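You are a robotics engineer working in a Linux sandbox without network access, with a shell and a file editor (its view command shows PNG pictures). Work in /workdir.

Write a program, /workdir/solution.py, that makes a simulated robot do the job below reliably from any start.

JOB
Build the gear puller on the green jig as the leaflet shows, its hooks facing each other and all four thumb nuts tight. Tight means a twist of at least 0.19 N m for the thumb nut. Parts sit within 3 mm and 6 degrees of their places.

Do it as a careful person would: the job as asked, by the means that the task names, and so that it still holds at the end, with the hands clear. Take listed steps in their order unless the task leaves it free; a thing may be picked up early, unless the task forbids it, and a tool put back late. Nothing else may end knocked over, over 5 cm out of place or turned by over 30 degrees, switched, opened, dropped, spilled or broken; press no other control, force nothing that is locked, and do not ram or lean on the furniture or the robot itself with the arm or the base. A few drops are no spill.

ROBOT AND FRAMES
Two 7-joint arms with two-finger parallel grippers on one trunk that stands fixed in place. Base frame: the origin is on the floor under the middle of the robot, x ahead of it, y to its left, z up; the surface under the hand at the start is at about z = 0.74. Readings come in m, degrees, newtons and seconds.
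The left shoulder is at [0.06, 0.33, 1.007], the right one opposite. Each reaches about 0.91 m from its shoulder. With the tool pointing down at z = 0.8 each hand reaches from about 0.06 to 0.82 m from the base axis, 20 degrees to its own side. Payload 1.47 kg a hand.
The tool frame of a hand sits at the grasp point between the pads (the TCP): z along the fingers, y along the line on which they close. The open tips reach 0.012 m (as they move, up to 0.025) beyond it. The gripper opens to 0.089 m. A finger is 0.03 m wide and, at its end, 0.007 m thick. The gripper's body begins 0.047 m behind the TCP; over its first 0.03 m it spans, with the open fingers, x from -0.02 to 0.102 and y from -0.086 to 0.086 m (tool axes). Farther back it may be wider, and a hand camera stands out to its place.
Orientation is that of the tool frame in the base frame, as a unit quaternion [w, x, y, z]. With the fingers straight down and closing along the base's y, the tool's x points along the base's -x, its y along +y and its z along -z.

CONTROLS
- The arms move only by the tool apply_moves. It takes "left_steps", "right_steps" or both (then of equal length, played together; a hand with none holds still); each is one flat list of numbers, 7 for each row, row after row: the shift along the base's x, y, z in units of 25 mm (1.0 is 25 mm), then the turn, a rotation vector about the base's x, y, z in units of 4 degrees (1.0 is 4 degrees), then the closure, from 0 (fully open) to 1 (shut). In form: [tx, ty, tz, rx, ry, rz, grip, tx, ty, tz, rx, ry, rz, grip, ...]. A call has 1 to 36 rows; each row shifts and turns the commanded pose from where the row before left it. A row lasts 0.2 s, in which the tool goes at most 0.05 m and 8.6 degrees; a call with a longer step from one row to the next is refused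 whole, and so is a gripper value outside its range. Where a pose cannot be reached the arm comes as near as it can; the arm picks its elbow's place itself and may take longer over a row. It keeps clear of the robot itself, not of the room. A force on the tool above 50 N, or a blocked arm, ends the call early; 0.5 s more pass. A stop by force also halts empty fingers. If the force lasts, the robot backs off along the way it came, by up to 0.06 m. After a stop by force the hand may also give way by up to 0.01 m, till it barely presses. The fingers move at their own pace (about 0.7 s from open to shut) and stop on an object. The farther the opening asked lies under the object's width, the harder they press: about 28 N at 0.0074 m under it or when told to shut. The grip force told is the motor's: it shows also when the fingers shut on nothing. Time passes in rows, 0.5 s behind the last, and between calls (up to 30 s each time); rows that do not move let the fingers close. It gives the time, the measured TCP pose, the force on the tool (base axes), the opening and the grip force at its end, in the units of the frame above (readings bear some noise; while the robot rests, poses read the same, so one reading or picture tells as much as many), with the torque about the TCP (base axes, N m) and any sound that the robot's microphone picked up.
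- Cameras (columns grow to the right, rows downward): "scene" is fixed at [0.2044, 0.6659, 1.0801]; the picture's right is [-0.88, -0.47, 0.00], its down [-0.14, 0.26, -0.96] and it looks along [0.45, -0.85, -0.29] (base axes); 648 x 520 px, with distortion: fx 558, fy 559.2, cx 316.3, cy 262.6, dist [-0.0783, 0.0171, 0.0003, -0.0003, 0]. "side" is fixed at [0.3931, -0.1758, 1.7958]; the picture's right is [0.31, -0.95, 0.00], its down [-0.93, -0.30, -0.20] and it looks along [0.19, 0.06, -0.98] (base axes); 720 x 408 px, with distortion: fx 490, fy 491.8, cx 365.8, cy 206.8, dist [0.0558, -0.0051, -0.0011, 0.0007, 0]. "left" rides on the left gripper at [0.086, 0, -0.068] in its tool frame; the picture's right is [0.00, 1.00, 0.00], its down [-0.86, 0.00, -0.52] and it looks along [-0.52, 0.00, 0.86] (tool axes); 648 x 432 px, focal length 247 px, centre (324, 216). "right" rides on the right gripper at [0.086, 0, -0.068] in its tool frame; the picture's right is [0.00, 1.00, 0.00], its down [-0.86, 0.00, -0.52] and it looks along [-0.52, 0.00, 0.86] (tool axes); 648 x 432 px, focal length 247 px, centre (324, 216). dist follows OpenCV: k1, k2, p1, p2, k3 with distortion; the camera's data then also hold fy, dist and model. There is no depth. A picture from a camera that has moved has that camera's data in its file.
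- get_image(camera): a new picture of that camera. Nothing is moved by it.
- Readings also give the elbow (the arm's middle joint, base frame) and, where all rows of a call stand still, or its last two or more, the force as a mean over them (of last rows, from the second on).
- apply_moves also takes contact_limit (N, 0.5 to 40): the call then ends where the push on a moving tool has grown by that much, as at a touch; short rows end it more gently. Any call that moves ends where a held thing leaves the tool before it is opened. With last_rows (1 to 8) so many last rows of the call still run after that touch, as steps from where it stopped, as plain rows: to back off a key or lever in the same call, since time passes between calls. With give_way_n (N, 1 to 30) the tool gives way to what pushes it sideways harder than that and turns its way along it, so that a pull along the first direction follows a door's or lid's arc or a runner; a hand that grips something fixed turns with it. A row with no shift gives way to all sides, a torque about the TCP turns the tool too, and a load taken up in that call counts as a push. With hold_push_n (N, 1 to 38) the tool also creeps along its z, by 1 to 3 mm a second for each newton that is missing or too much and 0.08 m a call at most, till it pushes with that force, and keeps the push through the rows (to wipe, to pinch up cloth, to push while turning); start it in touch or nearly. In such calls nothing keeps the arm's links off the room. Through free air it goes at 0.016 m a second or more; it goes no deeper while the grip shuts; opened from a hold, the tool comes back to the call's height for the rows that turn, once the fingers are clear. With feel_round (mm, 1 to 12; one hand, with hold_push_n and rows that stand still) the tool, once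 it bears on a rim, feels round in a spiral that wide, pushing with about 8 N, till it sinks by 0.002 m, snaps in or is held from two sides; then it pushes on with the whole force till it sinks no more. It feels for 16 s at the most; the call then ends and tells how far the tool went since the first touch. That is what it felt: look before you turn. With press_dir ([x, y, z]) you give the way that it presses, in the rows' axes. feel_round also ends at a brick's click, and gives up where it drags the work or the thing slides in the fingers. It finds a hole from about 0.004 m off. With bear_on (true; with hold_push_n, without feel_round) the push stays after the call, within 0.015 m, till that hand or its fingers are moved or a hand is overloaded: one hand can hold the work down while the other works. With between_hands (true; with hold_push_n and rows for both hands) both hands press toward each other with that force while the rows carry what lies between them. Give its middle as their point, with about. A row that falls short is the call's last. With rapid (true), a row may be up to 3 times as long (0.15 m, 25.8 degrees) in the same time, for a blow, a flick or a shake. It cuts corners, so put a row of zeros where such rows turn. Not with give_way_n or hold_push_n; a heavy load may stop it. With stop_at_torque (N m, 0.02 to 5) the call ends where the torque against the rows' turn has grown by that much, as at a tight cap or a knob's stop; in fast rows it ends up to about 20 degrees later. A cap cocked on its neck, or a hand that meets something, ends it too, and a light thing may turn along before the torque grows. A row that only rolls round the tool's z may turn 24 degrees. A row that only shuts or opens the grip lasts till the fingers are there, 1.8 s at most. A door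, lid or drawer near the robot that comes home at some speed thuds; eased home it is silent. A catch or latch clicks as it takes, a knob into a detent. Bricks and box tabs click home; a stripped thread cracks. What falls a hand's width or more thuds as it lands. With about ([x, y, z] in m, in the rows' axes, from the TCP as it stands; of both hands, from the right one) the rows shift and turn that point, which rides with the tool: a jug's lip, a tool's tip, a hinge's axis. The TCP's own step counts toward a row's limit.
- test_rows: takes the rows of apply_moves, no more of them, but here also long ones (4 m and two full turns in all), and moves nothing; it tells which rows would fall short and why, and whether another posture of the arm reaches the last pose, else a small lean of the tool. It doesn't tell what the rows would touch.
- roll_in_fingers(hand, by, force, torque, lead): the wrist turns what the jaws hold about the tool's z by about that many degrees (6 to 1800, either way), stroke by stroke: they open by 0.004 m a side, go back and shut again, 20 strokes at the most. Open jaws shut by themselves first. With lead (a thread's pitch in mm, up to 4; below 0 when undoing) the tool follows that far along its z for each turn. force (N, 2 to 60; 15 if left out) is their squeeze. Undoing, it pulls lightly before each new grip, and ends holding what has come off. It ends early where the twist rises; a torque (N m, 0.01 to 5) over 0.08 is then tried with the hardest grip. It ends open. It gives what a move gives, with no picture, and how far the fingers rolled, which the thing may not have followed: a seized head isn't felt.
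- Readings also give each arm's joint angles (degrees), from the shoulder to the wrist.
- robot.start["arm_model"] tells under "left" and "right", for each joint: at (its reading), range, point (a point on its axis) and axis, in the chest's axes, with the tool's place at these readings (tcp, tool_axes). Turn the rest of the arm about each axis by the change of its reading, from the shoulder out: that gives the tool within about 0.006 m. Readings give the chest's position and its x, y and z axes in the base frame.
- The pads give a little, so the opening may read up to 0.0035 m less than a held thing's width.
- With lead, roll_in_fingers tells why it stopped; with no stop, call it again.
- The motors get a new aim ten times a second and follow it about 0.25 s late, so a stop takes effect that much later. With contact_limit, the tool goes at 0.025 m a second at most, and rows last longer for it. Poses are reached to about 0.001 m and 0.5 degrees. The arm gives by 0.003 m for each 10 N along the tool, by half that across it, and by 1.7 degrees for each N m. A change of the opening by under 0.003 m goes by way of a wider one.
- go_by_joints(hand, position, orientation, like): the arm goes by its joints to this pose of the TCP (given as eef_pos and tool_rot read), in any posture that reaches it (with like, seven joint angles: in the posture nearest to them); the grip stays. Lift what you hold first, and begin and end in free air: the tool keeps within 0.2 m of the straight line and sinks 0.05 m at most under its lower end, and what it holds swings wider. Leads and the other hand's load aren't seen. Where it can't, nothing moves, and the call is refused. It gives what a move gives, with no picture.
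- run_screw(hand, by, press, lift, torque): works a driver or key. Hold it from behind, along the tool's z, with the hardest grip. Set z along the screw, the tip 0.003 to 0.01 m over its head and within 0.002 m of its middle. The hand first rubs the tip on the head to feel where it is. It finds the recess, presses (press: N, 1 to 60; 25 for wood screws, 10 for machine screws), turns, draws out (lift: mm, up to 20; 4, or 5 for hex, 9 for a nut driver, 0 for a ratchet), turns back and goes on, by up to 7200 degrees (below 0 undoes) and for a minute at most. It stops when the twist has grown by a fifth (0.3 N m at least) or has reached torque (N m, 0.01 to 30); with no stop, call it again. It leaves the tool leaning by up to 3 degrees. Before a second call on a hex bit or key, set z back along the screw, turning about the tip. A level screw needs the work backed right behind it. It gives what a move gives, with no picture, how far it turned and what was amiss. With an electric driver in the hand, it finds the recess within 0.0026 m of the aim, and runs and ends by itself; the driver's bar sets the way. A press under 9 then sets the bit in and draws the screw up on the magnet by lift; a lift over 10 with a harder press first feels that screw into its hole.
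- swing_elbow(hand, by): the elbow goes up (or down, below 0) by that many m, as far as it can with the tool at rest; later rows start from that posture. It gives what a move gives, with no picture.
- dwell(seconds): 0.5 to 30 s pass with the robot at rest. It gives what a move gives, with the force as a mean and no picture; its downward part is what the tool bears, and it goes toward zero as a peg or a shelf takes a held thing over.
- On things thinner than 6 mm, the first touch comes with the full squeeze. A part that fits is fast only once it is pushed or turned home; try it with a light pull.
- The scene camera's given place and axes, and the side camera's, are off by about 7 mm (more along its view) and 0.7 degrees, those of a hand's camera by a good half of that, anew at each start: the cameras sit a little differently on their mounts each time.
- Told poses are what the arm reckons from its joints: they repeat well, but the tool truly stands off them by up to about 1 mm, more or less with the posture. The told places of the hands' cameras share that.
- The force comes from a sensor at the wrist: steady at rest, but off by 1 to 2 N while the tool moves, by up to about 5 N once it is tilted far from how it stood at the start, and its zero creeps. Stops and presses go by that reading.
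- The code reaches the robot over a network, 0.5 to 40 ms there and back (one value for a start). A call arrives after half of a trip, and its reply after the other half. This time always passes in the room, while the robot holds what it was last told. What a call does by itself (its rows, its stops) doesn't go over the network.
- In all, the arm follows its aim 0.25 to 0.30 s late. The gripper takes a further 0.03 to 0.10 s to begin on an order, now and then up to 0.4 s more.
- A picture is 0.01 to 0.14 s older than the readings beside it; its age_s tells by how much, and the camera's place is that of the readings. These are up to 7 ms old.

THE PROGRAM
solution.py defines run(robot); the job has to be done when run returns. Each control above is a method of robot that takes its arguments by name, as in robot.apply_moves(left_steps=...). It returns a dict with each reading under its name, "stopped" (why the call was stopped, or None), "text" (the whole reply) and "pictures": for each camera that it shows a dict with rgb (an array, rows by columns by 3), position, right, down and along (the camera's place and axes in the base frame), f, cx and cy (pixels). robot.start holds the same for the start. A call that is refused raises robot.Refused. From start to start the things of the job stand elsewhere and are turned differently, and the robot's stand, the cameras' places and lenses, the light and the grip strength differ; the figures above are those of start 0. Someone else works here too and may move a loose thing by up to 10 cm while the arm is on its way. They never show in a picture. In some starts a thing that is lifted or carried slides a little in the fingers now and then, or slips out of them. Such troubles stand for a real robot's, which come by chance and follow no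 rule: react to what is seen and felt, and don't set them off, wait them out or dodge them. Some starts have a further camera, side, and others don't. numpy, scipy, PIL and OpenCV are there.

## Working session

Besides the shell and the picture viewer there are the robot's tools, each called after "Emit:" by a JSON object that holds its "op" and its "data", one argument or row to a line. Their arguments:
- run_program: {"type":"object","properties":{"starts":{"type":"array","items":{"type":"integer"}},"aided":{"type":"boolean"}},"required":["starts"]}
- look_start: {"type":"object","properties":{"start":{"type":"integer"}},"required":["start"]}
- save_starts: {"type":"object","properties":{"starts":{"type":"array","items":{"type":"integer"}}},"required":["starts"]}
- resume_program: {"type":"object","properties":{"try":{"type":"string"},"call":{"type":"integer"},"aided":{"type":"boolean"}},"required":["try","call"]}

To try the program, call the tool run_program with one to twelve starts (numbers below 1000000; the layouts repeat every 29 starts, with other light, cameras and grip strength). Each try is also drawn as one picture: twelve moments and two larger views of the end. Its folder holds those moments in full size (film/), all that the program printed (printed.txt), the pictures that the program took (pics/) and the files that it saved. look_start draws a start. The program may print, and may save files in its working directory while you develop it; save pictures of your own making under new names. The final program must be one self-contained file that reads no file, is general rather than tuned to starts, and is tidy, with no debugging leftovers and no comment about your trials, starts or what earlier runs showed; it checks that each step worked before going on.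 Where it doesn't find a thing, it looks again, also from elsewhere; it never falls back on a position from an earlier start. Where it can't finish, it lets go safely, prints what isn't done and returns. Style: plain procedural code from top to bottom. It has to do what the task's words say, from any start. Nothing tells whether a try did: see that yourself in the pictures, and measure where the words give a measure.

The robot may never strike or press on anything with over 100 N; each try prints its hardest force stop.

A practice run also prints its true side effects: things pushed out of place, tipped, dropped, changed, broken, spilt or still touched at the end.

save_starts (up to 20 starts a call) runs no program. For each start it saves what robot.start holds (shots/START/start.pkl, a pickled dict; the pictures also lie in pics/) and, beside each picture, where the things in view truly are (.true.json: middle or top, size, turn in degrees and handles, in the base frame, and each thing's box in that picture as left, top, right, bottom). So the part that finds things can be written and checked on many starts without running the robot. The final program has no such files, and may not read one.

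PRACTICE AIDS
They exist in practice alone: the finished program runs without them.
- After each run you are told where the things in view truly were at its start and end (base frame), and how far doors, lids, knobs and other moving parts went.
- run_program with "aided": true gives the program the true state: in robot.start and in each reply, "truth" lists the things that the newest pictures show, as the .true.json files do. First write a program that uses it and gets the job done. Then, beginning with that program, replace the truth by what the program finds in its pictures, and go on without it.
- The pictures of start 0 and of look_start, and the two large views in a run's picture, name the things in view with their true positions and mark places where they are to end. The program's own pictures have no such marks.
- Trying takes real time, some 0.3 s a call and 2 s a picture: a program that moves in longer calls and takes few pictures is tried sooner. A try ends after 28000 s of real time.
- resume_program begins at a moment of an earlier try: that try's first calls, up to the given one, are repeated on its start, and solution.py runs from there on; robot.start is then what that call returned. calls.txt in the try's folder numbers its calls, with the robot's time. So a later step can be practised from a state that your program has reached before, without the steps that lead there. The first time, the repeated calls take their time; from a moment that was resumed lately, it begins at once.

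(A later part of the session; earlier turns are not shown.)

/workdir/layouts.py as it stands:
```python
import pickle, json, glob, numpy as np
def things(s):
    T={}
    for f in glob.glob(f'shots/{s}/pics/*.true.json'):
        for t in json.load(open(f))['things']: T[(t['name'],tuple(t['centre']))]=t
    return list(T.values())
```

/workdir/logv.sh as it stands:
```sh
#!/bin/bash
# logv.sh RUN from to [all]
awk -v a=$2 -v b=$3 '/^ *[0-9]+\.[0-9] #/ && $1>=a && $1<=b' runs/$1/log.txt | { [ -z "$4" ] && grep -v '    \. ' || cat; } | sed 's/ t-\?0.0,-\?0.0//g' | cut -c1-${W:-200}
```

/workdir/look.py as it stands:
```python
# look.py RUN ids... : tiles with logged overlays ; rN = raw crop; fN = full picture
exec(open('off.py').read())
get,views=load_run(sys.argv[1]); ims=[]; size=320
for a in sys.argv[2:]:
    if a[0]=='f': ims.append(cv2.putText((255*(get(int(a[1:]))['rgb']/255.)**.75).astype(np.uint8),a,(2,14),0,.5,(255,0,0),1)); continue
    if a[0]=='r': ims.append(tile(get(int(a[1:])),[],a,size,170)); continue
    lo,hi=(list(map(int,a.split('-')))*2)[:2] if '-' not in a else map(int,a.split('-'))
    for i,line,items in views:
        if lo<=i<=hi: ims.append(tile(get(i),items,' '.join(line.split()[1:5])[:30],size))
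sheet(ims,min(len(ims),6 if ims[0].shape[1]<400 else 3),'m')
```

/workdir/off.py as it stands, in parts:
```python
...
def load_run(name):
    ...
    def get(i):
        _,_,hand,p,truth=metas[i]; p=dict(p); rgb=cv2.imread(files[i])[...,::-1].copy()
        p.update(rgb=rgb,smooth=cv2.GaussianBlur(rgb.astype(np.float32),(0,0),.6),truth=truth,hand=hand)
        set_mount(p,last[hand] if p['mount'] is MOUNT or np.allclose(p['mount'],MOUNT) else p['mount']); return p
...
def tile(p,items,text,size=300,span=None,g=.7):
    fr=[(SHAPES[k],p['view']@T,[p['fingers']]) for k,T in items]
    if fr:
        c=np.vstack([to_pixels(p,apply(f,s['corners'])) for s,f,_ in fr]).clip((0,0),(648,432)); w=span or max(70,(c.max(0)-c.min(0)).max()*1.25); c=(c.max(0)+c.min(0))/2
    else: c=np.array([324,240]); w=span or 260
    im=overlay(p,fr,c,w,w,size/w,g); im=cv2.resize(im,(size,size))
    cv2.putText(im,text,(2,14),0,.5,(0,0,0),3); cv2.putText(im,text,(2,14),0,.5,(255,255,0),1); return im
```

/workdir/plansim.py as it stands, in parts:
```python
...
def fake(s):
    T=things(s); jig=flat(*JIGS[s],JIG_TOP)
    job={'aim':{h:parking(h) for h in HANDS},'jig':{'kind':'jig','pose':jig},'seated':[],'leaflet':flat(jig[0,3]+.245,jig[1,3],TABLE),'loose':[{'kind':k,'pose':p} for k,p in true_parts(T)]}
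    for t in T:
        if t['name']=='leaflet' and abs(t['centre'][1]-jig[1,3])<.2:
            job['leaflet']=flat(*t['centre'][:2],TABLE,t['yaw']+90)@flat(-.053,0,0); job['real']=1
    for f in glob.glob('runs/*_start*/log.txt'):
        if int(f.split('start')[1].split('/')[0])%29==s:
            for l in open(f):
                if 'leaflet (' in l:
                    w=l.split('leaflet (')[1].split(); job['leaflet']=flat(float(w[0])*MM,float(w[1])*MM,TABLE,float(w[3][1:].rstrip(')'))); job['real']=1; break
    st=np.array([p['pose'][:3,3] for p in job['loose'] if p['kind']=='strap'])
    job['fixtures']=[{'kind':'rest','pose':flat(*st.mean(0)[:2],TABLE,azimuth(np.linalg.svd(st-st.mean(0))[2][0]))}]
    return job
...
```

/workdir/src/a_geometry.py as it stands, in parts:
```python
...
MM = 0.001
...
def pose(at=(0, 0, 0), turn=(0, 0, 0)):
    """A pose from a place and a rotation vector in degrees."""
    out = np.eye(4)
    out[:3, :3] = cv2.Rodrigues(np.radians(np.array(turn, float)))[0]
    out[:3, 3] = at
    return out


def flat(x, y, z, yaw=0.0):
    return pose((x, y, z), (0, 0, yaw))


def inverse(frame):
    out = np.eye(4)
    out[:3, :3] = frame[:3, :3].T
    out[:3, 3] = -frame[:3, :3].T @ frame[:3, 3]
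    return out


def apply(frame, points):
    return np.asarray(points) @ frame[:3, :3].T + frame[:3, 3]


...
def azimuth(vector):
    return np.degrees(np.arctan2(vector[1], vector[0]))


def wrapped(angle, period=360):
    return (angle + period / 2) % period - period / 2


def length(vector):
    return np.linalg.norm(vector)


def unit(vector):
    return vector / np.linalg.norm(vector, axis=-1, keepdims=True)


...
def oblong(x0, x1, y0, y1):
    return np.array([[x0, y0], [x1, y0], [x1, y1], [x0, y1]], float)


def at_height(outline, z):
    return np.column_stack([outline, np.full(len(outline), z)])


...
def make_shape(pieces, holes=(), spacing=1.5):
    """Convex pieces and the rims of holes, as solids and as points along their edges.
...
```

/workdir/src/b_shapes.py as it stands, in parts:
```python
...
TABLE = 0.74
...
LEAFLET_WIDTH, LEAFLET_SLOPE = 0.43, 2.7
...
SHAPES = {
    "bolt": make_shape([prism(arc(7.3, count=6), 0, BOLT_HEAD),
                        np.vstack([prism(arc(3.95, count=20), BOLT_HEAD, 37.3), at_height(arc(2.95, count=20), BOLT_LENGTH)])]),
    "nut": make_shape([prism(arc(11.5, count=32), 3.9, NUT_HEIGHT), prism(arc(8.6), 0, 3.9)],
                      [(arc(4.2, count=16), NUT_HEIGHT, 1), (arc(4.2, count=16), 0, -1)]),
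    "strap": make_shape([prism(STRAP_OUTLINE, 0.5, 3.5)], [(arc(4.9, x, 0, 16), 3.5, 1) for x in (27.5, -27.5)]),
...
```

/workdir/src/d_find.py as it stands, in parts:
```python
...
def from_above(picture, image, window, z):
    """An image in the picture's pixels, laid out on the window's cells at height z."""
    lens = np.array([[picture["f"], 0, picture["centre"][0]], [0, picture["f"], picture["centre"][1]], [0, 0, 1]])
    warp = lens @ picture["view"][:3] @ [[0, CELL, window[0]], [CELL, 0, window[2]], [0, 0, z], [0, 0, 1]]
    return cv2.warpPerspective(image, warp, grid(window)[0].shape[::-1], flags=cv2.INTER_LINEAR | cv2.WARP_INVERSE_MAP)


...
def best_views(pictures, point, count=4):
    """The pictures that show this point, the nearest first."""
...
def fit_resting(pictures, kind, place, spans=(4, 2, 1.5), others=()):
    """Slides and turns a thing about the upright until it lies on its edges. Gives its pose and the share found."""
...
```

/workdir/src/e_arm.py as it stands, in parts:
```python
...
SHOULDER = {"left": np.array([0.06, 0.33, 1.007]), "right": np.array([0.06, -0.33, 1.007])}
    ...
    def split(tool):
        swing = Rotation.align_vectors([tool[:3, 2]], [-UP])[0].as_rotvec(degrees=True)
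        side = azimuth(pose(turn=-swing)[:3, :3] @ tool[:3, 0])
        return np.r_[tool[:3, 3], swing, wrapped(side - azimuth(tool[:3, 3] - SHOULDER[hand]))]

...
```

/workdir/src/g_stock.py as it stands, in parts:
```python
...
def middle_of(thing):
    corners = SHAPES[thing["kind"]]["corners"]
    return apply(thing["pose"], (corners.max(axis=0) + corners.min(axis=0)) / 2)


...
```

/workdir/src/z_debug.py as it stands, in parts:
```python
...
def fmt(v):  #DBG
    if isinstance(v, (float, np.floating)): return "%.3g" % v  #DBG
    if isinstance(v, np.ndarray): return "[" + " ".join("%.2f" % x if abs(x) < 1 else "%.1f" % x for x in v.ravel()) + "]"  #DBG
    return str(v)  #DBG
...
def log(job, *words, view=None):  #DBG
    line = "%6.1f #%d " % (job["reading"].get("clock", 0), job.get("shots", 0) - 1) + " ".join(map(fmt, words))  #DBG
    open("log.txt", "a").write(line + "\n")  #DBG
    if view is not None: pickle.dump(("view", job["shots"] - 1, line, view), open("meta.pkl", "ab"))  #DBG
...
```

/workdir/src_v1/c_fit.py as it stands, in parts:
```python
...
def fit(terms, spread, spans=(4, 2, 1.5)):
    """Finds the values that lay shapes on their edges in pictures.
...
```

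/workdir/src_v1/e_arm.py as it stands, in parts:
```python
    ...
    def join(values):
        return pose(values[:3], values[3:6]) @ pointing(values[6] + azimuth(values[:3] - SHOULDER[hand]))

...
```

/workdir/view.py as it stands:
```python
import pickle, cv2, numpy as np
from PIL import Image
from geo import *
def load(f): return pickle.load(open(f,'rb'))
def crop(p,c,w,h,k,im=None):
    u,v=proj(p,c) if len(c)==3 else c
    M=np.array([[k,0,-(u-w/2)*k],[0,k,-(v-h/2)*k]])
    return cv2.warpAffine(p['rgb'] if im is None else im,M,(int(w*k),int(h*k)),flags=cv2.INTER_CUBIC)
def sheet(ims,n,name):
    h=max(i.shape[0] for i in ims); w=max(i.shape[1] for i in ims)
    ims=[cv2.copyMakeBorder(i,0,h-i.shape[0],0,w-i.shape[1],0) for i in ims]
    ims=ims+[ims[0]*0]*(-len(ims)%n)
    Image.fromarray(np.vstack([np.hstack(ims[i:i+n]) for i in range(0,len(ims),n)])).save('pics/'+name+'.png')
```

```bash
cd /workdir && cat > far.py <<'E'
exec(open('plansim.py').read().split("if __name__")[0])
for s in range(29):
    job=fake(s); out=[]
    for p in job['loose']:
        m=middle_of(p) if p['kind']!='yoke' else p['pose'][:3,3]; h='left' if m[1]>0 else 'right'; d=length((m-SHOULDER[h])[:2]); az=azimuth(m-SHOULDER[h])
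        if d>.70 or p['kind']=='yoke': out.append('%s d%.0f rel%.0f lf%s'%(p['kind'][:7],d*1000,wrapped(azimuth(p['pose'][:,0])-az),'%.0f,%.0f'%tuple(apply(inverse(job['leaflet']),m)[:2]*1000)))
    print(s,'jig %.0f,%.0f'%tuple(job['jig']['pose'][:2,3]*1000),' | '.join(out))
E
python3 far.py
```

```text
0 jig 575,-165 yoke d800 rel-92 lf1,315 | nut d702 rel-156 lf-114,65
1 jig 575,-15 bolt d807 rel-177 lf20,333 | strap d725 rel-94 lf-66,273 | yoke d410 rel142 lf-493,60 | right l d759 rel-123 lf-91,37 | nut d747 rel-3 lf-46,-111
2 jig 575,-65 bolt d824 rel117 lf32,260 | yoke d723 rel-25 lf-117,85 | nut d738 rel-149 lf-13,-287
3 jig 625,-65 bolt d833 rel101 lf17,293 | yoke d773 rel101 lf-106,75 | nut d708 rel170 lf-130,-68
4 jig 625,-65 bolt d716 rel-36 lf-148,9 | yoke d673 rel-2 lf-193,127 | nut d776 rel76 lf-34,-275 | nut d762 rel36 lf-73,-71
5 jig 575,-15 bolt d752 rel121 lf-31,160 | yoke d740 rel-40 lf-86,40 | nut d706 rel68 lf-90,-91 | nut d701 rel-1 lf-62,-251 | nut d747 rel-84 lf-41,-111
6 jig 625,-115 strap d747 rel-79 lf-50,195 | yoke d649 rel154 lf-208,55 | right l d750 rel-107 lf-39,-318 | nut d755 rel-145 lf-81,-30 | nut d761 rel161 lf-52,-100
7 jig 625,35 bolt d724 rel-170 lf-122,-139 | bolt d723 rel134 lf-87,290 | yoke d615 rel-5 lf-208,169 | nut d805 rel-22 lf-62,-3 | nut d793 rel49 lf-70,-81
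8 jig 575,-65 strap d701 rel-72 lf-96,308 | strap d751 rel-76 lf-44,312 | yoke d696 rel14 lf-139,177 | right l d711 rel5 lf-96,-1
9 jig 575,-65 bolt d733 rel167 lf-71,146 | strap d711 rel-82 lf-58,283 | yoke d641 rel12 lf-176,131 | nut d754 rel-151 lf-64,25
10 jig 575,-65 bolt d749 rel-171 lf-47,-36 | yoke d672 rel55 lf-143,128 | right l d710 rel-3 lf-51,-301
11 jig 575,-15 bolt d785 rel104 lf-30,-25 | yoke d678 rel23 lf-112,144 | nut d706 rel79 lf-62,-207 | nut d713 rel138 lf-119,32
12 jig 575,-15 yoke d703 rel-79 lf-95,83 | nut d742 rel83 lf10,-322
13 jig 575,-165 bolt d725 rel-92 lf-60,23 | strap d733 rel-72 lf-58,285 | yoke d641 rel-45 lf-199,145
14 jig 625,35 bolt d805 rel120 lf-6,336 | bolt d771 rel58 lf-89,22 | strap d734 rel-85 lf-91,147 | yoke d421 rel-105 lf-406,177 | right l d721 rel-166 lf-132,-119
15 jig 575,35 bolt d706 rel-15 lf-135,-72 | bolt d732 rel-148 lf-95,-99 | yoke d683 rel-92 lf-112,156 | right l d738 rel-173 lf-87,40 | nut d771 rel139 lf-13,-252
16 jig 575,85 yoke d591 rel-16 lf-174,169 | left le d712 rel12 lf-102,-26 | nut d722 rel38 lf-78,-177
17 jig 625,-15 bolt d737 rel-17 lf-73,360 | bolt d746 rel27 lf-122,57 | strap d719 rel-83 lf-93,286 | yoke d698 rel32 lf-135,167 | left le d764 rel-14 lf-72,-117 | right l d703 rel-78 lf-115,-210
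18 jig 575,-115 bolt d791 rel-30 lf-2,270 | bolt d757 rel79 lf-37,-44 | yoke d719 rel49 lf-127,130 | nut d721 rel92 lf-55,-158
19 jig 575,-15 bolt d707 rel-81 lf-98,-138 | bolt d709 rel106 lf-130,-57 | yoke d693 rel22 lf-120,38 | right l d775 rel35 lf5,-293
20 jig 575,35 yoke d695 rel-81 lf-80,153 | nut d706 rel-177 lf-72,-208 | nut d717 rel28 lf-109,-5
21 jig 575,-15 bolt d752 rel-43 lf-64,95 | strap d729 rel-85 lf-50,253 | yoke d738 rel34 lf-91,-31 | right l d738 rel-93 lf-36,-268
22 jig 575,-65 yoke d399 rel-20 lf-490,51
23 jig 575,85 bolt d820 rel-79 lf80,255 | bolt d713 rel-42 lf-97,-2 | yoke d639 rel107 lf-109,196
24 jig 575,-65 yoke d672 rel116 lf-134,150 | right l d713 rel-121 lf-71,-83 | nut d750 rel156 lf-67,22
25 jig 675,-65 bolt d774 rel-171 lf-135,-49 | strap d744 rel-77 lf-121,181 | yoke d777 rel29 lf-115,48 | nut d769 rel101 lf-120,-94
26 jig 575,-115 bolt d774 rel-103 lf-48,141 | yoke d673 rel-34 lf-166,128 | nut d753 rel-66 lf-65,74
27 jig 575,35 bolt d730 rel-82 lf-99,-56 | bolt d780 rel45 lf-19,-121 | yoke d642 rel0 lf-130,171
28 jig 575,-65 bolt d767 rel-168 lf-13,249 | bolt d719 rel102 lf-80,186 | yoke d607 rel70 lf-211,158 | nut d761 rel50 lf-59,15
```

```bash
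cd /workdir && ls runs/010_start18 && grep -n "tighten\|STROKE" runs/010_start18/log.txt | cut -c1-150 | head -32; grep -h "op 2[23]\.[0-9] " runs/010_start18/log.txt | awk '{print $4, $0}' | grep -o "^[lr]\|op 2[23]\.[0-9] [0-9.]*" | paste - - | awk '{print $1, int($4)}' | sort | uniq -c
```

```text
calls.txt
film
film.png
log.txt
meta.pkl
pics
printed.txt
solution.py
507: 505.8 #73 STROKE 318 24
549: 576.7 #73 tighten 0.21 0 False [('bolt', -100.0, 0.767), (' nut', 163.0, 0.784)]
554: 585.2 #73 tighten 0.3 0.01 False [('bolt', -100.0, 0.767), (' nut', 161.0, 0.784)]
559: 592.9 #73 tighten 0.3 0.01 False [('bolt', -101.0, 0.767), (' nut', 160.0, 0.784)]
564: 601.1 #73 tighten 0.21 -0.01 False [('bolt', -101.0, 0.767), (' nut', 159.0, 0.784)]
569: 609.4 #73 tighten 0.3 0.04 False [('bolt', -101.0, 0.767), (' nut', 158.0, 0.784)]
574: 618.6 #73 tighten 0.21 0.04 False [('bolt', -101.0, 0.767), (' nut', 157.0, 0.784)]
600: 638.2 #77 STROKE 318 24
642: 708.1 #77 tighten 0.21 0.03 False [('bolt', 80.0, 0.767), (' nut', 174.0, 0.784)]
647: 716.2 #77 tighten 0.3 0.02 False [('bolt', 80.0, 0.767), (' nut', 173.0, 0.784)]
652: 725.3 #77 tighten 0.3 0.03 False [('bolt', 80.0, 0.767), (' nut', 171.0, 0.784)]
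657: 734.4 #77 tighten 0.21 0.02 False [('bolt', 79.0, 0.767), (' nut', 170.0, 0.784)]
662: 742.6 #77 tighten 0.3 0.01 False [('bolt', 79.0, 0.767), (' nut', 169.0, 0.784)]
667: 752.7 #77 tighten 0.21 0.06 False [('bolt', 79.0, 0.767), (' nut', 168.0, 0.784)]
692: 770.5 #81 STROKE 318 24
734: 841.4 #81 tighten 0.21 0 False [('bolt', 141.0, 0.767), (' nut', -133.0, 0.784)]
739: 849.5 #81 tighten 0.3 0.03 False [('bolt', 140.0, 0.767), (' nut', -137.0, 0.784)]
744: 857.2 #81 tighten 0.3 0.03 False [('bolt', 140.0, 0.767), (' nut', -138.0, 0.784)]
749: 866.1 #81 tighten 0.21 0.02 False [('bolt', 140.0, 0.767), (' nut', -139.0, 0.784)]
754: 874.2 #81 tighten 0.3 0.02 False [('bolt', 140.0, 0.767), (' nut', -139.0, 0.784)]
759: 883.5 #81 tighten 0.21 0.02 False [('bolt', 139.0, 0.767), (' nut', -140.0, 0.784)]
806: 924.7 #88 STROKE 318 24
848: 994.8 #88 tighten 0.21 0.03 False [('bolt', -39.0, 0.767), (' nut', 155.0, 0.784)]
853:1002.9 #88 tighten 0.3 0.04 False [('bolt', -39.0, 0.767), (' nut', 152.0, 0.784)]
858:1011.0 #88 tighten 0.3 0.03 False [('bolt', -40.0, 0.767), (' nut', 151.0, 0.784)]
863:1019.9 #88 tighten 0.21 0.03 False [('bolt', -40.0, 0.767), (' nut', 149.0, 0.784)]
868:1027.6 #88 tighten 0.3 0.03 False [('bolt', -40.0, 0.767), (' nut', 149.0, 0.784)]
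873:1036.1 #88 tighten 0.21 0.03 False [('bolt', -40.0, 0.767), (' nut', 148.0, 0.784)]
      4 r 0
     23 r 21
     22 r 22
```

```bash
cd /workdir && cat ht.py; python3 ht.py 010 | cut -c1-200 | head -70
```

```text
import sys,glob,re,numpy as np
for f in sorted(sum([glob.glob('runs/%s*/log.txt'%a) for a in sys.argv[1:]],[])):
    first=None; out=[]; scr=False
    for l in open(f):
        if 'PICK' in l: first=None; scr=False
        if 'STROKE' in l: scr=True
        if 'left the tool' in l: out.append('%s LEFT %s'%(l.split()[0],l.split('HT')[-1].strip() if 'HT' in l else ''))
        if ' HT ' in l and not scr and 'left the tool' not in l:
            w=l.split(' HT ')[1].split(); v=np.array(list(map(float,w[1:])))
            if first is None or w[0]!=kind: first,kind=v,w[0]
            elif np.linalg.norm(v[:3]-first[:3])>2.2 or abs(v[3]-first[3])>3:
                out.append('%s %s %s -> %s (%s)'%(l.split()[0],kind,first,v,' '.join(l.split()[4:7])[:40])); first=v
        if 'SLID' in l or 'MISSED' in l or 'STUCK' in l or 'REFUSED' in l or 'LOOK' in l: out.append(' '.join(l.split()[:8]))
    print(f.split('/')[1]); print('\n'.join('    '+o for o in out))
010_start0
    230.6 yoke [ 23.4  -1.3  36.2   0.  180. ] -> [  14.2   -1.9   40.2   38.  -180. ] (rows 5 (805.2)
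    230.6 #37 SLID yoke 0.116 0.569 15.7 (8.1
    236.6 yoke [  14.2   -1.9   40.2   38.  -180. ] -> [  8.4  -1.5  40.9  24.  178. ] (rows 25 (338.9)
    236.6 #38 SLID yoke 0.112 0.573 13 (0.3
    240.0 yoke [  8.4  -1.5  40.9  24.  178. ] -> [  7.2  -1.1  40.4   0.  178. ] (rows 9 (340.3)
    245.2 #39 STUCK out of reach 5 right_finger_force:
    308.1 #48 MISSED True 0
    312.4 #49 LOOK NEAR right leg [0.74 -0.46]
010_start1
    88.4 #14 SLID bolt 0.469 0.674 5.12 (-3.7
    89.3 bolt [-0.2 -0.8 25.2  0.  -5. ] -> [-0.1 -0.7 26.1  5.  -5. ] (rows 1 (638.0)
    104.5 bolt [-0.1 -0.7 26.1  5.  -5. ] -> [ -0.4  -0.8  23.3   3.  -11. ] (rows 3 {'hold_push_n':)
    148.8 #24 SLID bolt 0.407 0.612 5.55 (-2.7
    149.9 bolt [  0.4   0.3  25.7   0.  106. ] -> [  0.    0.9  25.6   8.  105. ] (rows 2 (587.0)
    159.8 bolt [  0.    0.9  25.6   8.  105. ] -> [ -0.7   0.6  24.    4.  106. ] (rows 3 {'hold_push_n':)
010_start15
    87.6 #14 SLID bolt 0.321 0.475 4.63 (-3.1
    88.7 bolt [  0.1   0.3  25.3   0.  -62. ] -> [  0.6   0.6  25.9   6.  -77. ] (rows 1 (638.3)
    108.6 bolt [  0.6   0.6  25.9   6.  -77. ] -> [ -0.1   0.7  24.6   1.  -70. ] (rows 3 {'hold_push_n':)
    267.8 yoke [ 32.7  -0.5  18.    0.  -90. ] -> [ 30.7   0.9  18.2   0.  -90. ] (rows 25 {'contact_limit':)
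    290.8 #42 LOOK NEAR left leg [0.64 -0.14]
    309.7 #46 LOOK ALL OVER left leg
    370.2 #58 LOOK ALL OVER left leg
010_start18
    258.0 #36 MISSED True 0
    261.8 #37 LOOK NEAR strap [0.44 -0.26]
010_start19
    86.1 #14 SLID bolt 0.466 0.629 4.76 (-3.8
    86.9 bolt [2.00e-01 1.00e-01 2.59e+01 0.00e+00 1.21e+02] -> [  0.2  -0.2  26.1   6.  120. ] (rows 1 (639.6)
    98.1 bolt [  0.2  -0.2  26.1   6.  120. ] -> [ -0.5  -0.5  26.2   2.  129. ] (rows 3 {'hold_push_n':)
    280.7 yoke [-32.8  -0.1  14.1   0.  -90. ] -> [-34.1   0.4  19.1  11.  -90. ] (rows 5 (735.4)
    286.5 yoke [-34.1   0.4  19.1  11.  -90. ] -> [-33.3  -0.3  21.1  12.  -89. ] (rows 25 {'contact_limit':)
    291.5 yoke [-33.3  -0.3  21.1  12.  -89. ] -> [-32.3   0.2  13.4   6.  -91. ] (rows 3 {'hold_push_n':)
    292.2 yoke [-32.3   0.2  13.4   6.  -91. ] -> [-32.5   0.2  15.7   1.  -90. ] (rows 1 (667.9)
010_start2
    148.7 bolt [   0.4   -0.2   25.     0.  -119. ] -> [  -0.4   -0.7   21.9    2.  -108. ] (rows 3 {'hold_push_n':)
010_start21
    109.3 #18 SLID bolt 0.485 0.659 4.72 (-4.0
    110.1 bolt [  0.5   0.5  25.7   0.  -48. ] -> [ -0.    1.5  25.7   6.  -48. ] (rows 1 (639.5)
    232.9 strap [ 1.9 -0.5 23.   0.   0. ] -> [ 0.7  1.4 23.2  0.  -0. ] (rows 3 (615.0)
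    259.6 strap [ 1.4 -0.8 23.3  0.   0. ] -> [-0.3  0.6 22.7  1.  -0. ] (rows 20 (615.0)
    397.1 strap [ 1.3 -0.4 23.2  0.   0. ] -> [ 0.   1.6 23.3  0.  -0. ] (rows 3 (615.7)
    466.2 LEFT leg -23.7 -18.0 64.1 180 122
    468.4 #67 LOOK NEAR nut [0.56 0.01]
010_start23
    61.6 #11 LOOK ALL OVER bolt
    191.7 bolt [ -0.5   0.3  25.7   0.  -56. ] -> [  0.6   0.1  24.2  12.  -49. ] (rows 3 {'hold_push_n':)
010_start25
    337.7 yoke [ 32.1   0.7  28.5   0.  -91. ] -> [ 23.2   0.4  45.2  37.  -82. ] (rows 5 (756.5)
    337.7 #44 SLID yoke 0.11 0.274 14.2 (24.4
    340.6 yoke [ 23.2   0.4  45.2  37.  -82. ] -> [ 14.7   0.1  51.8  44.  -80. ] (rows 10 (697.0)
    341.9 yoke [ 14.7   0.1  51.8  44.  -80. ] -> [ 16.3   0.2  49.8  40.  -81. ] (rows 3 (697.2)
    344.2 yoke [ 16.3   0.2  49.8  40.  -81. ] -> [ 20.3  -0.1  47.6  33.  -82. ] (rows 25 {'contact_limit':)
    351.4 yoke [ 20.3  -0.1  47.6  33.  -82. ] -> [ 29.2  -0.1  35.2   6.  -88. ] (rows 3 {'hold_push_n':)
    353.4 yoke [ 29.2  -0.1  35.2   6.  -88. ] -> [ 27.5   0.1  38.9   6.  -87. ] (rows 3 {'contact_limit':)
    1147.9 #82 LOOK NEAR nut [0.78 -0.07]
010_start28
    84.9 #12 LOOK NEAR bolt [0.51 0.33]
    115.7 bolt [  0.7  -0.3  29.   94.  -82. ] -> [   1.6   -0.7   28.3    0.  -151. ] (rows 20 (422.4)
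    136.4 #20 SLID bolt 0.389 0.545 5.49 (-3.5
    139.8 bolt [   0.7   -0.5   26.4    0.  -166. ] -> [   0.3   -1.2   26.6    8.  -165. ] (rows 13 (637.3)
    159.9 bolt [   0.3   -1.2   26.6    8.  -165. ] -> [   0.5   -1.3   26.4    4.  -165. ] (rows 3 {'hold_push_n':)
    228.1 bolt [ 4.00e-01 -1.00e-01  2.54e+01  0.00e+00 -1.18e+02] -> [  -1.     0.    22.8    0.  -109. ] (rows 3 {'hold_push_n':)
    303.7 strap [-0.9 -1.  23.8  0.   1. ] -> [ -1.3 -10.2  64.3   0.   -0. ] (rows 4 (560.8)
    305.9 #41 LOOK NEAR strap [0.56 0.24]
    386.4 #53 LOOK NEAR left leg [0.74 -0.24]
    635.7 LEFT nut 0.5 -0.1 73.2 0 -57
    637.9 #77 LOOK NEAR nut [0.44 -0.30]
    643.4 #77 STUCK out of reach roached as
```

```bash
cd /workdir && grep -n "PICK strap" runs/010_start6/log.txt runs/010_start1/log.txt runs/010_start25/log.txt runs/010_start21/log.txt runs/010_start8/log.txt | grep False | cut -c1-170; t=$(grep "PICK strap" runs/010_start6/log.txt | tail -1 | awk '{print int($1)}'); W=230 ./logv.sh 010_start6 $t 9999 all | head -24
```

```text
runs/010_start6/log.txt:220: 234.6 #33 PICK strap left False 28.9 (737.7 170.9 780.2 y-88.2 t0.0,0.0) 0.032
runs/010_start6/log.txt:407: 446.1 #60 PICK strap left False 55 (783.2 170.3 772.9 y-0.5 t-24.0,0.2) 0.087
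runs/010_start6/log.txt:420: 459.0 #61 PICK strap left False 55 (782.8 170.2 772.9 y-0.9 t-24.0,0.4) 0.087
runs/010_start1/log.txt:365: 385.0 #56 PICK strap left False 39.7 (775.1 231.7 771.7 y-12.2 t-15.6,3.3) 0.087
runs/010_start25/log.txt:187: 191.8 #28 PICK strap left False 35.3 (637.9 196.6 780.2 y-84.0 t0.0,0.0) 0.032
runs/010_start25/log.txt:241: 252.3 #35 PICK strap left False 28.9 (741.6 204.1 780.2 y-82.9 t0.0,0.0) 0.032
runs/010_start25/log.txt:381: 410.2 #55 PICK strap left False 37.9 (689.6 200.4 780.2 y-87.8 t0.0,0.0) 0.032
runs/010_start25/log.txt:438: 476.2 #62 PICK strap left False 40.2 (791.6 207.9 770.0 y4.1 t-8.0,-0.6) 0.087
runs/010_start21/log.txt:379: 403.1 #58 PICK strap left False 52.5 (775.7 237.7 772.9 y-2.1 t-24.0,0.8) 0.087
runs/010_start8/log.txt:335: 306.6 #51 PICK strap left False 39.2 (795.0 190.4 770.9 y3.1 t-12.0,-0.7) 0.087
 459.0 #61    . l rows 4  (782.3 170.5 812.3 y-0.9 t-23.9,0.5) F [0.20 1.3 -0.90] M [-0.18 -0.02 -0.08] op 86.8 0.1   
 459.0 #61    . miss l [-2.3 0.60 -8.9] [-0.47 0.59 0.02] spare 76
 459.0 #61 PICK strap left False 55 (782.8 170.2 772.9 y-0.9 t-24.0,0.4) 0.087
 459.8 #61    . l rows 1  (782.9 169.8 814.8 y-0.9 t-23.9,0.5) F [0.50 0.90 -0.40] M [-0.12 0.04 -0.06] op 86.8 0   
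 459.8 #61    . miss l [0.15 -0.38 0.93] [-0.14 0.10 -0.04] spare 76.6
 459.8 #62 check strap 0.112 0 (787.0 169.5 755.0 y88.9) was (789.8 170.1 755.0 y89.1)
 459.8 #62 LOOK NEAR strap [0.79 0.17]
 461.6 #62    . l rows 6  (674.5 170.0 890.4 y-0.2 t-28.2,-0.1) F [0.90 1.0 -0.60] M [-0.12 0.08 -0.07] op 86.8 0   
 461.6 #62    . miss l [-0.95 -0.06 0.40] [0.14 -0.24 -0.08] spare 187
 462.7 #62    . l rows 2  (675.1 169.8 869.3 y-0.2 t-28.1,-0.1) F [0.70 0.80 -0.60] M [-0.11 0.04 -0.05] op 86.8 0.1   
 462.7 #62    . miss l [-0.35 -0.26 -0.54] [0.14 -0.13 -0.08] spare 190
 464.4 #63    . l rows 5  (730.9 230.1 890.4 y0.1 t-46.9,-0.2) F [0.30 1.1 -0.80] M [-0.11 -0.06 -0.12] op 86.8 0   
 464.4 #63    . miss l [-0.02 0.04 0.40] [0.06 0.22 0.15] spare 202
 465.6 #63    . l rows 2  (730.8 229.8 860.7 y0.1 t-47.0,-0.2) F [0.20 0.70 -0.80] M [-0.08 -0.07 -0.08] op 86.8 0.1   
 465.6 #63    . miss l [-0.12 -0.26 -0.13] [0.06 0.11 0.15] spare 201
 468.0 #64    . l rows 5  (730.5 111.7 889.4 y-0.4 t-47.2,-0.0) F [0.40 0.80 -0.70] M [-0.09 -0.05 -0.09] op 86.8 0   
 468.0 #64    . miss l [-0.42 1.6 -0.60] [0.20 -0.04 -0.16] spare 168
 468.9 #64    . l rows 2  (731.3 111.5 861.6 y-0.2 t-47.3,0.0) F [0.20 0.70 -0.60] M [-0.08 -0.04 -0.07] op 86.8 0.1   
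 468.9 #64    . miss l [0.38 1.4 0.77] [0.05 -0.15 -0.11] spare 167
 468.9 #65 found strap 0.544 (799.7 185.7 755.0 y75.1)
 468.9 #65    not strap 0.48 (800.7 185.9 752.0 y74.8)
 474.6 #65    . l rows 16  (359.4 497.9 1049.0 y30.1 t-0.0,0.1) F [0.70 0.90 -0.40] M [-0.14 0.11 0.00] op 86.8 0.1   
 474.6 #65    . miss l [-0.60 -2.1 -1.0] [-0.11 -0.03 0.13] spare 253
```

```bash
cd /workdir && W=200 ./logv.sh 010_start6 450 459 all | grep -v "miss"; python3 look.py 010_start6 f61 f62 f65
```

```text
 451.4 #60    . l rows 3  (783.5 170.4 814.7 y-0.6 t-24.1,0.1) F [0.50 0.80 -0.50] M [-0.11 0.04 -0.05] op 87.2 0   
 451.4 #61 check strap 0.53 0 (789.8 170.1 755.0 y89.1) was (790.3 170.3 755.0 y89.5)
 452.2 #61    . l rows 1  (783.4 170.3 814.5 y-0.6 t-24.1,0.1) F [0.50 0.70 -0.60] M [-0.10 0.03 -0.04] op 87.2 0   
 454.5 #61    . l rows 9 {'contact_limit': 5} (782.4 170.3 773.0 y-1.1 t-24.0,0.3) F [0.50 1.0 -0.60] M [-0.14 0.04 -0.06] op 87.2 0   
 456.0 #61    . l rows 1  (784.6 169.9 780.2 y-1.1 t-24.5,0.1) F [-2.1 1.6 7.9] M [0.11 -0.04 -0.03] op 40.4 26.8 stopped in row 1 (left hand): the held thing left the tool;   HT strap 10.4 -7.3 11.6 
 456.0 #61 MISSED True 0.0404
 457.6 #61    . l rows 1  (784.6 169.8 780.1 y-1.1 t-24.5,0.1) F [0.40 1.0 -0.50] M [-0.14 0.02 -0.06] op 86.8 0   
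 459.0 #61    . l rows 4  (782.3 170.5 812.3 y-0.9 t-23.9,0.5) F [0.20 1.3 -0.90] M [-0.18 -0.02 -0.08] op 86.8 0.1   
 459.0 #61 PICK strap left False 55 (782.8 170.2 772.9 y-0.9 t-24.0,0.4) 0.087
```

View /workdir/pics/m.png

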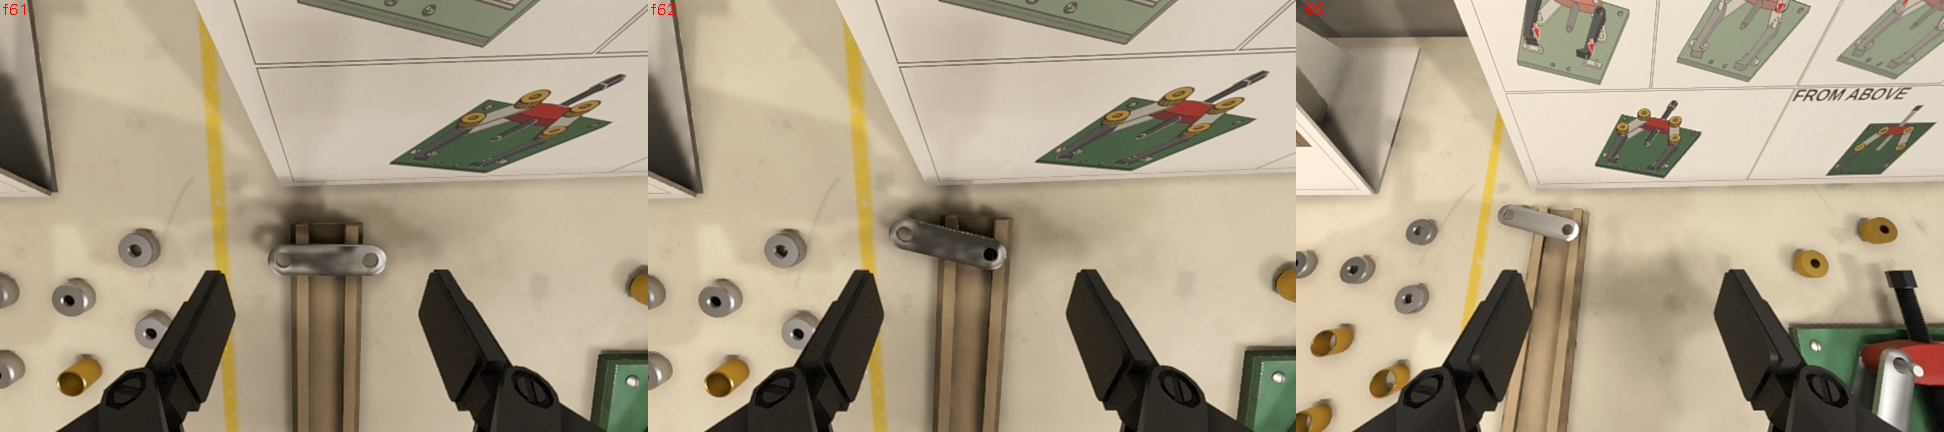

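```bash
cd /workdir
grep -h " seated " runs/010_start*/log.txt | sed 's/left leg/leg/; s/right leg/leg/; s/[()y]//g' | awk '{k=$4; n[k]++; f[k]=f[k]" "sprintf("%.2f",$6); d=sqrt($7*$7+$8*$8); o[k]=o[k]" "sprintf("%.1f",d); h[k]=h[k]" "sprintf("%.1f",$5)} END{for(k in n){print k, n[k]; print " found", f[k]; print " off", o[k]; print " high", h[k]}}'; python3 - <<'E'
from layouts import things
seen=set()
for t in things(3):
    if t['name'] not in seen: seen.add(t['name']); print(t['name'],t.get('size'))
E
```

```text
nut 29
 found  0.70 0.69 0.80 0.73 0.64 0.62 0.65 0.57 0.70 0.75 0.82 0.81 0.74 0.60 0.72 0.70 0.69 0.60 0.70 0.76 0.69 0.74 0.73 0.71 0.60 0.70 0.71 0.76 0.67
 off  0.9 1.0 0.5 0.6 0.3 0.8 0.8 0.6 0.9 0.6 0.4 0.6 0.5 1.1 0.2 0.4 0.6 0.9 0.5 0.6 0.9 1.3 0.2 1.3 0.7 0.4 0.8 0.8 0.5
 high  7.6 7.7 7.7 7.8 7.5 7.6 7.9 7.7 7.7 7.8 7.5 7.6 7.8 7.5 7.4 7.9 7.4 7.6 7.7 7.5 7.5 7.6 7.4 7.7 7.5 7.6 7.4 7.4 7.8
leg 18
 found  0.57 0.57 0.48 0.44 0.50 0.56 0.50 0.55 0.55 0.57 0.49 0.57 0.53 0.53 0.47 0.54 0.52 0.60
 off  0.2 1.0 0.6 0.6 0.6 0.6 0.4 1.4 0.7 0.5 0.6 1.3 0.2 0.3 0.3 0.8 0.7 1.4
 high  0.6 0.4 0.4 0.4 0.5 0.5 0.4 1.1 0.7 0.2 0.4 0.3 0.3 0.4 0.2 0.3 0.5 0.6
strap 37
 found  0.71 0.77 0.63 0.71 0.78 0.76 0.68 0.62 0.67 0.81 0.71 0.77 0.60 0.71 0.80 0.70 0.68 0.70 0.77 0.76 0.64 0.69 0.67 0.77 0.63 0.74 0.68 0.62 0.59 0.47 0.65 0.79 0.65 0.79 0.76 0.68 0.66
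 off  0.6 0.7 0.7 0.6 1.1 0.7 1.2 0.6 0.9 1.3 1.3 0.4 1.1 0.5 0.9 1.3 1.1 0.2 1.3 0.5 0.4 0.6 0.3 0.1 0.6 0.7 0.3 0.8 0.4 0.6 0.3 0.4 0.5 1.1 0.8 1.2 1.4
 high  0.5 0.4 0.1 0.2 0.0 0.2 0.1 0.5 0.3 0.4 0.3 0.5 0.4 0.1 0.4 0.3 0.3 0.3 0.6 0.3 0.3 0.3 0.4 0.3 0.1 0.2 0.7 0.5 0.2 0.5 0.4 0.1 0.2 0.3 0.3 0.5 0.7
bolt 46
 found  0.67 0.68 0.64 0.71 0.65 0.66 0.47 0.63 0.61 0.61 0.78 0.75 0.62 0.65 0.64 0.63 0.61 0.54 0.62 0.76 0.59 0.67 0.60 0.60 0.69 0.53 0.70 0.71 0.70 0.70 0.70 0.68 0.71 0.69 0.48 0.55 0.69 0.59 0.63 0.62 0.65 0.65 0.59 0.55 0.55 0.69
 off  0.2 0.4 0.4 0.7 0.9 0.5 0.6 0.8 0.4 0.7 0.8 0.2 0.3 0.3 0.2 0.2 0.8 0.6 0.9 0.2 0.6 0.1 0.7 0.7 0.2 0.1 0.8 0.6 0.5 0.1 0.4 0.5 0.2 0.1 1.0 0.1 0.7 0.1 0.7 0.8 0.7 1.6 0.7 0.4 1.0 0.6
 high  0.4 0.3 0.1 0.3 -1.7 0.1 1.7 -1.2 0.1 0.1 0.2 0.5 0.3 0.3 -1.3 0.7 0.7 0.4 -0.5 0.5 -0.1 0.4 -2.8 0.1 0.3 0.2 -0.8 0.3 -1.1 0.2 0.4 0.2 0.3 -0.4 1.7 0.4 -2.2 -0.2 0.4 0.1 -1.5 -0.8 0.2 0.3 0.1 0.1
oke 10
 found  0.59 0.48 0.52 0.56 0.52 0.55 0.26 0.41 0.49 0.44
 off  0.9 0.7 0.2 1.0 0.4 1.0 1.5 0.6 1.0 0.0
 high  0.3 0.5 0.2 0.6 1.5 0.2 -4.1 0.6 0.1 0.4
puller bolt [0.015, 0.013, 0.039]
link strap [0.075, 0.02, 0.004]
red puller yoke [0.084, 0.134, 0.016]
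puller leg [0.029, 0.106, 0.016]
thumb nut [0.024, 0.024, 0.015]
plumb bob [0.021, 0.086, 0.018]
```

```bash
cd /workdir && cat > leafchk.py <<'E'
exec(open('off.py').read())
ims=[]
for f in sorted(glob.glob('runs/010_start*/log.txt')):
    name=f.split('/')[1]; get,views=load_run(name)
    l=[l for l in open(f) if 'leaflet (' in l][0]; w=l.split('leaflet (')[1].split(); L=flat(float(w[0])*MM,float(w[1])*MM,TABLE,float(w[3][1:].rstrip(')')))
    P=[get(i) for i in range(12)]
    for sgn in (1,-1):
        c=apply(L,(0,sgn*LEAFLET_WIDTH/2,0)); V=best_views(P,c,1)
        if not V: ims.append(np.zeros((160,160,3),np.uint8)); continue
        p=V[0]; win=(c[0]-.06,c[0]+.06,c[1]-.06,c[1]+.06)
        im=from_above(p,p['rgb'],win,TABLE)[::-1,::-1]; im=cv2.resize(im,(160,160),interpolation=cv2.INTER_CUBIC)
        cv2.drawMarker(im,(79,79),(255,0,255),0,16,1); cv2.putText(im,name[9:],(2,12),0,.4,(255,0,0),1); ims.append(im)
sheet(ims,8,'m')
E
python3 leafchk.py
```

```text
(no output)
```

View /workdir/pics/m.png

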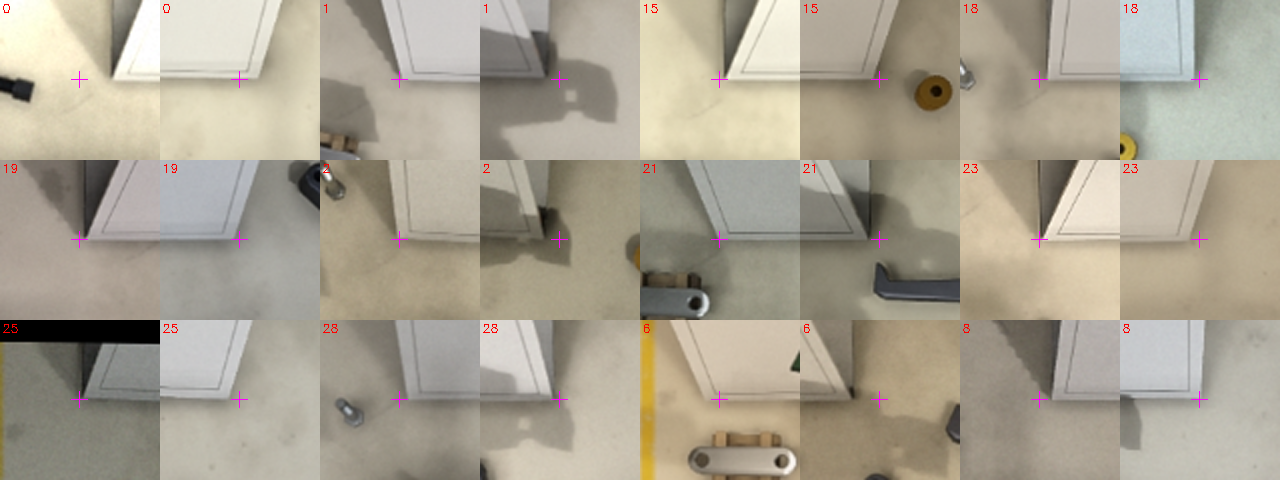

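```bash
cd /workdir && cat > leafchk.py <<'E'
exec(open('off.py').read())
ims=[]
def board(w,slope,z0=0,h=200):
    return make_shape([np.vstack([at_height(oblong(0,120,-w/2,w/2),0),at_height(oblong(h/slope,120,-w/2,w/2),h)])],spacing=5)
def face(w,slope,h=200):
    sh=board(w,slope,0,h); keep=np.abs(sh['points'][:,0]-sh['points'][:,2]/slope)<MM
    keep&=sh['points'][:,2]<h*MM-MM
    return {k:(v[keep] if k in ('points','along','first','second','weight') else v) for k,v in sh.items()}
for f in sorted(glob.glob('runs/010_start*/log.txt')):
    name=f.split('/')[1]; get,views=load_run(name)
    l=[l for l in open(f) if 'leaflet (' in l][0]; w=l.split('leaflet (')[1].split(); L=flat(float(w[0])*MM,float(w[1])*MM,TABLE,float(w[3][1:].rstrip(')')))
    P=[get(i) for i in range(12)]
    V=[p for p in P if p['tool'][0,3]>.5]
    out=[]
    for wd,slope in ((420,2.7),(424,2.7),(416,2.7),(420,2.6),(420,2.8)):
        SHAPES['leaflet']=face(wd,slope)
        r=[fit_resting(V,'leaflet',L@flat(0,y,0),(6,4,2,1.5)) for y in (-.024,-.012,0,.012,.024)]
        pl,fd=max(r,key=lambda i:i[1]); out.append('%.3f %s'%(fd,fmt((inverse(L)@pl)[:2,3]*1000)))
    print(name,*out,flush=True)
E
time python3 leafchk.py
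```

```text
010_start0 0.224 [-0.23 -18.3] 0.203 [-0.27 -20.1] 0.226 [-0.21 -20.7] 0.237 [-0.23 -18.6] 0.221 [-0.30 -17.7]
010_start1 0.181 [-0.04 2.2] 0.173 [-0.03 0.20] 0.183 [-0.16 1.3] 0.160 [-0.32 2.1] 0.157 [-0.01 -8.6]
010_start15 0.269 [0.15 2.0] 0.271 [0.26 1.9] 0.260 [0.26 -1.8] 0.295 [0.25 0.70] 0.283 [0.20 1.5]
010_start18 0.209 [-0.94 -1.3] 0.210 [-0.65 -1.3] 0.208 [-0.74 1.5] 0.238 [-0.57 -0.86] 0.236 [-0.71 -1.2]
010_start19 0.294 [0.19 0.84] 0.294 [0.11 -0.38] 0.287 [0.19 -5.6] 0.294 [0.23 -0.15] 0.289 [0.19 0.98]
010_start2 0.248 [0.01 5.5] 0.235 [0.01 7.3] 0.226 [0.04 3.4] 0.264 [0.05 5.8] 0.255 [0.01 5.2]
010_start21 0.258 [-0.76 2.0] 0.274 [-0.81 2.1] 0.261 [-0.82 6.1] 0.288 [-0.76 2.8] 0.255 [-0.75 -5.6]
010_start23 0.273 [-0.21 3.8] 0.262 [-0.21 2.2] 0.246 [-0.21 -2.5] 0.276 [-0.15 3.2] 0.250 [-0.18 4.0]
010_start25 0.266 [-0.15 3.0] 0.264 [-0.13 8.7] 0.274 [-0.14 4.6] 0.269 [-0.15 2.9] 0.267 [-0.15 3.2]
010_start28 0.250 [-0.07 -1.8] 0.225 [-0.03 -1.7] 0.239 [-0.05 -3.6] 0.266 [-0.04 -1.6] 0.264 [-0.05 -2.0]
010_start6 0.167 [-0.60 13.0] 0.163 [-0.14 1.3] 0.162 [-0.16 5.3] 0.176 [-0.27 14.2] 0.182 [-0.40 13.0]
010_start8 0.225 [-0.88 -6.1] 0.210 [-0.77 -16.5] 0.207 [-0.77 -2.1] 0.224 [-0.75 -4.1] 0.212 [-0.80 -6.1]
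real	0m7.943s
user	0m7.987s
sys	0m0.116s
```

```bash
cd /workdir && cat > leafchk.py <<'E'
exec(open('off.py').read())
ims=[]
def line(a,b,n):
    f=np.tile([1.,0,0],(n,1)); a,b=np.array(a,float),np.array(b,float)
    return {"points":np.linspace(a,b,n)*MM,"along":np.tile(unit(b-a),(n,1)),"first":f,"second":-f,"weight":np.ones(n),"solids":[]}
for f in sorted(glob.glob('runs/010_start*/log.txt')):
    name=f.split('/')[1]; get,views=load_run(name)
    l=[l for l in open(f) if 'leaflet (' in l][0]; w=l.split('leaflet (')[1].split(); L=flat(float(w[0])*MM,float(w[1])*MM,TABLE,float(w[3][1:].rstrip(')')))
    P=[get(i) for i in range(12)]; V=[p for p in P if p['tool'][0,3]>.5]
    def go(y0):
        terms=[]
        for p in V:
            for s in (1,-1):
                terms.append((p,line((0,s*210,0),(0,s*210,200),60),lambda v,p=p,s=s:p['view']@L@pose((v[2],y0+v[0]+s*v[1],0),(0,20.3+v[3],0)),[p['fingers']]))
        v,fd,_=fit(terms,(4*MM,2*MM,2*MM,1),(5,4,2,1.5)); return fd.mean(),y0+v[0],v[1],v[2],v[3]
    r=sorted([go(y) for y in np.arange(-.024,.025,.006)])[::-1]
    print(name,*['%.3f y%.1f w%.1f x%.1f p%.1f |'%(a,b*1e3,420+2e3*c,d*1e3,20.3+e) for a,b,c,d,e in r[:4]])
E
time python3 leafchk.py
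```

```text
010_start0 0.193 y-17.4 w420.0 x-4.2 p21.4 | 0.156 y-21.0 w415.2 x-0.8 p21.6 | 0.122 y-12.5 w416.0 x-0.4 p21.5 | 0.067 y-7.4 w421.3 x-1.5 p20.5 |
010_start1 0.138 y2.0 w418.6 x-3.2 p20.8 | 0.129 y2.7 w418.9 x-1.0 p20.6 | 0.071 y-7.0 w419.4 x-3.1 p20.6 | 0.068 y-10.0 w422.4 x-1.7 p19.9 |
010_start15 0.228 y-3.4 w412.2 x-1.3 p21.7 | 0.224 y1.8 w420.7 x-2.5 p21.3 | 0.176 y1.5 w421.3 x-1.5 p21.1 | 0.092 y10.4 w419.2 x-0.7 p20.9 |
010_start18 0.207 y-1.1 w421.0 x-3.4 p21.3 | 0.173 y-6.0 w410.9 x-3.7 p21.1 | 0.149 y-7.3 w421.3 x1.3 p21.7 | 0.142 y3.1 w412.6 x-2.0 p20.9 |
010_start19 0.229 y1.0 w421.2 x-2.7 p21.5 | 0.184 y5.0 w413.2 x-2.6 p21.4 | 0.163 y-4.2 w413.0 x-1.7 p22.1 | 0.098 y-11.2 w424.9 x-2.4 p21.2 |
010_start2 0.233 y5.2 w420.1 x-2.9 p21.3 | 0.135 y0.7 w420.4 x1.9 p21.6 | 0.128 y9.8 w411.9 x-2.4 p22.2 | 0.095 y-7.7 w425.1 x-2.1 p20.8 |
010_start21 0.231 y2.9 w422.2 x-3.3 p21.4 | 0.231 y2.9 w422.2 x-3.3 p21.5 | 0.113 y-5.7 w420.3 x-1.9 p21.3 | 0.098 y-7.7 w423.3 x-1.9 p20.5 |
010_start23 0.225 y4.0 w420.4 x-2.8 p21.6 | 0.177 y4.5 w423.2 x-1.3 p22.1 | 0.169 y-1.3 w412.4 x-1.6 p21.7 | 0.102 y-6.4 w418.4 x3.2 p20.6 |
010_start25 0.181 y4.1 w419.9 x-3.9 p20.2 | 0.147 y2.0 w419.5 x3.0 p20.8 | 0.115 y-3.4 w415.8 x-0.8 p20.2 | 0.112 y14.1 w419.9 x-4.2 p19.9 |
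010_start28 0.218 y-2.0 w419.5 x-3.2 p21.5 | 0.218 y-2.0 w419.5 x-3.2 p21.5 | 0.134 y2.4 w411.4 x-1.0 p21.8 | 0.084 y-14.6 w424.0 x-2.6 p21.0 |
010_start6 0.208 y13.0 w420.2 x-3.4 p21.2 | 0.186 y8.2 w410.5 x-2.6 p21.3 | 0.164 y17.0 w419.9 x4.5 p21.9 | 0.079 y23.0 w419.8 x-1.9 p20.5 |
010_start8 0.212 y-5.0 w422.1 x-2.2 p21.6 | 0.184 y-1.0 w414.2 x-2.0 p21.5 | 0.137 y-9.7 w413.0 x-0.5 p20.9 | 0.106 y-14.9 w420.6 x-2.3 p21.3 |
real	0m4.733s
user	0m4.799s
sys	0m0.116s
```

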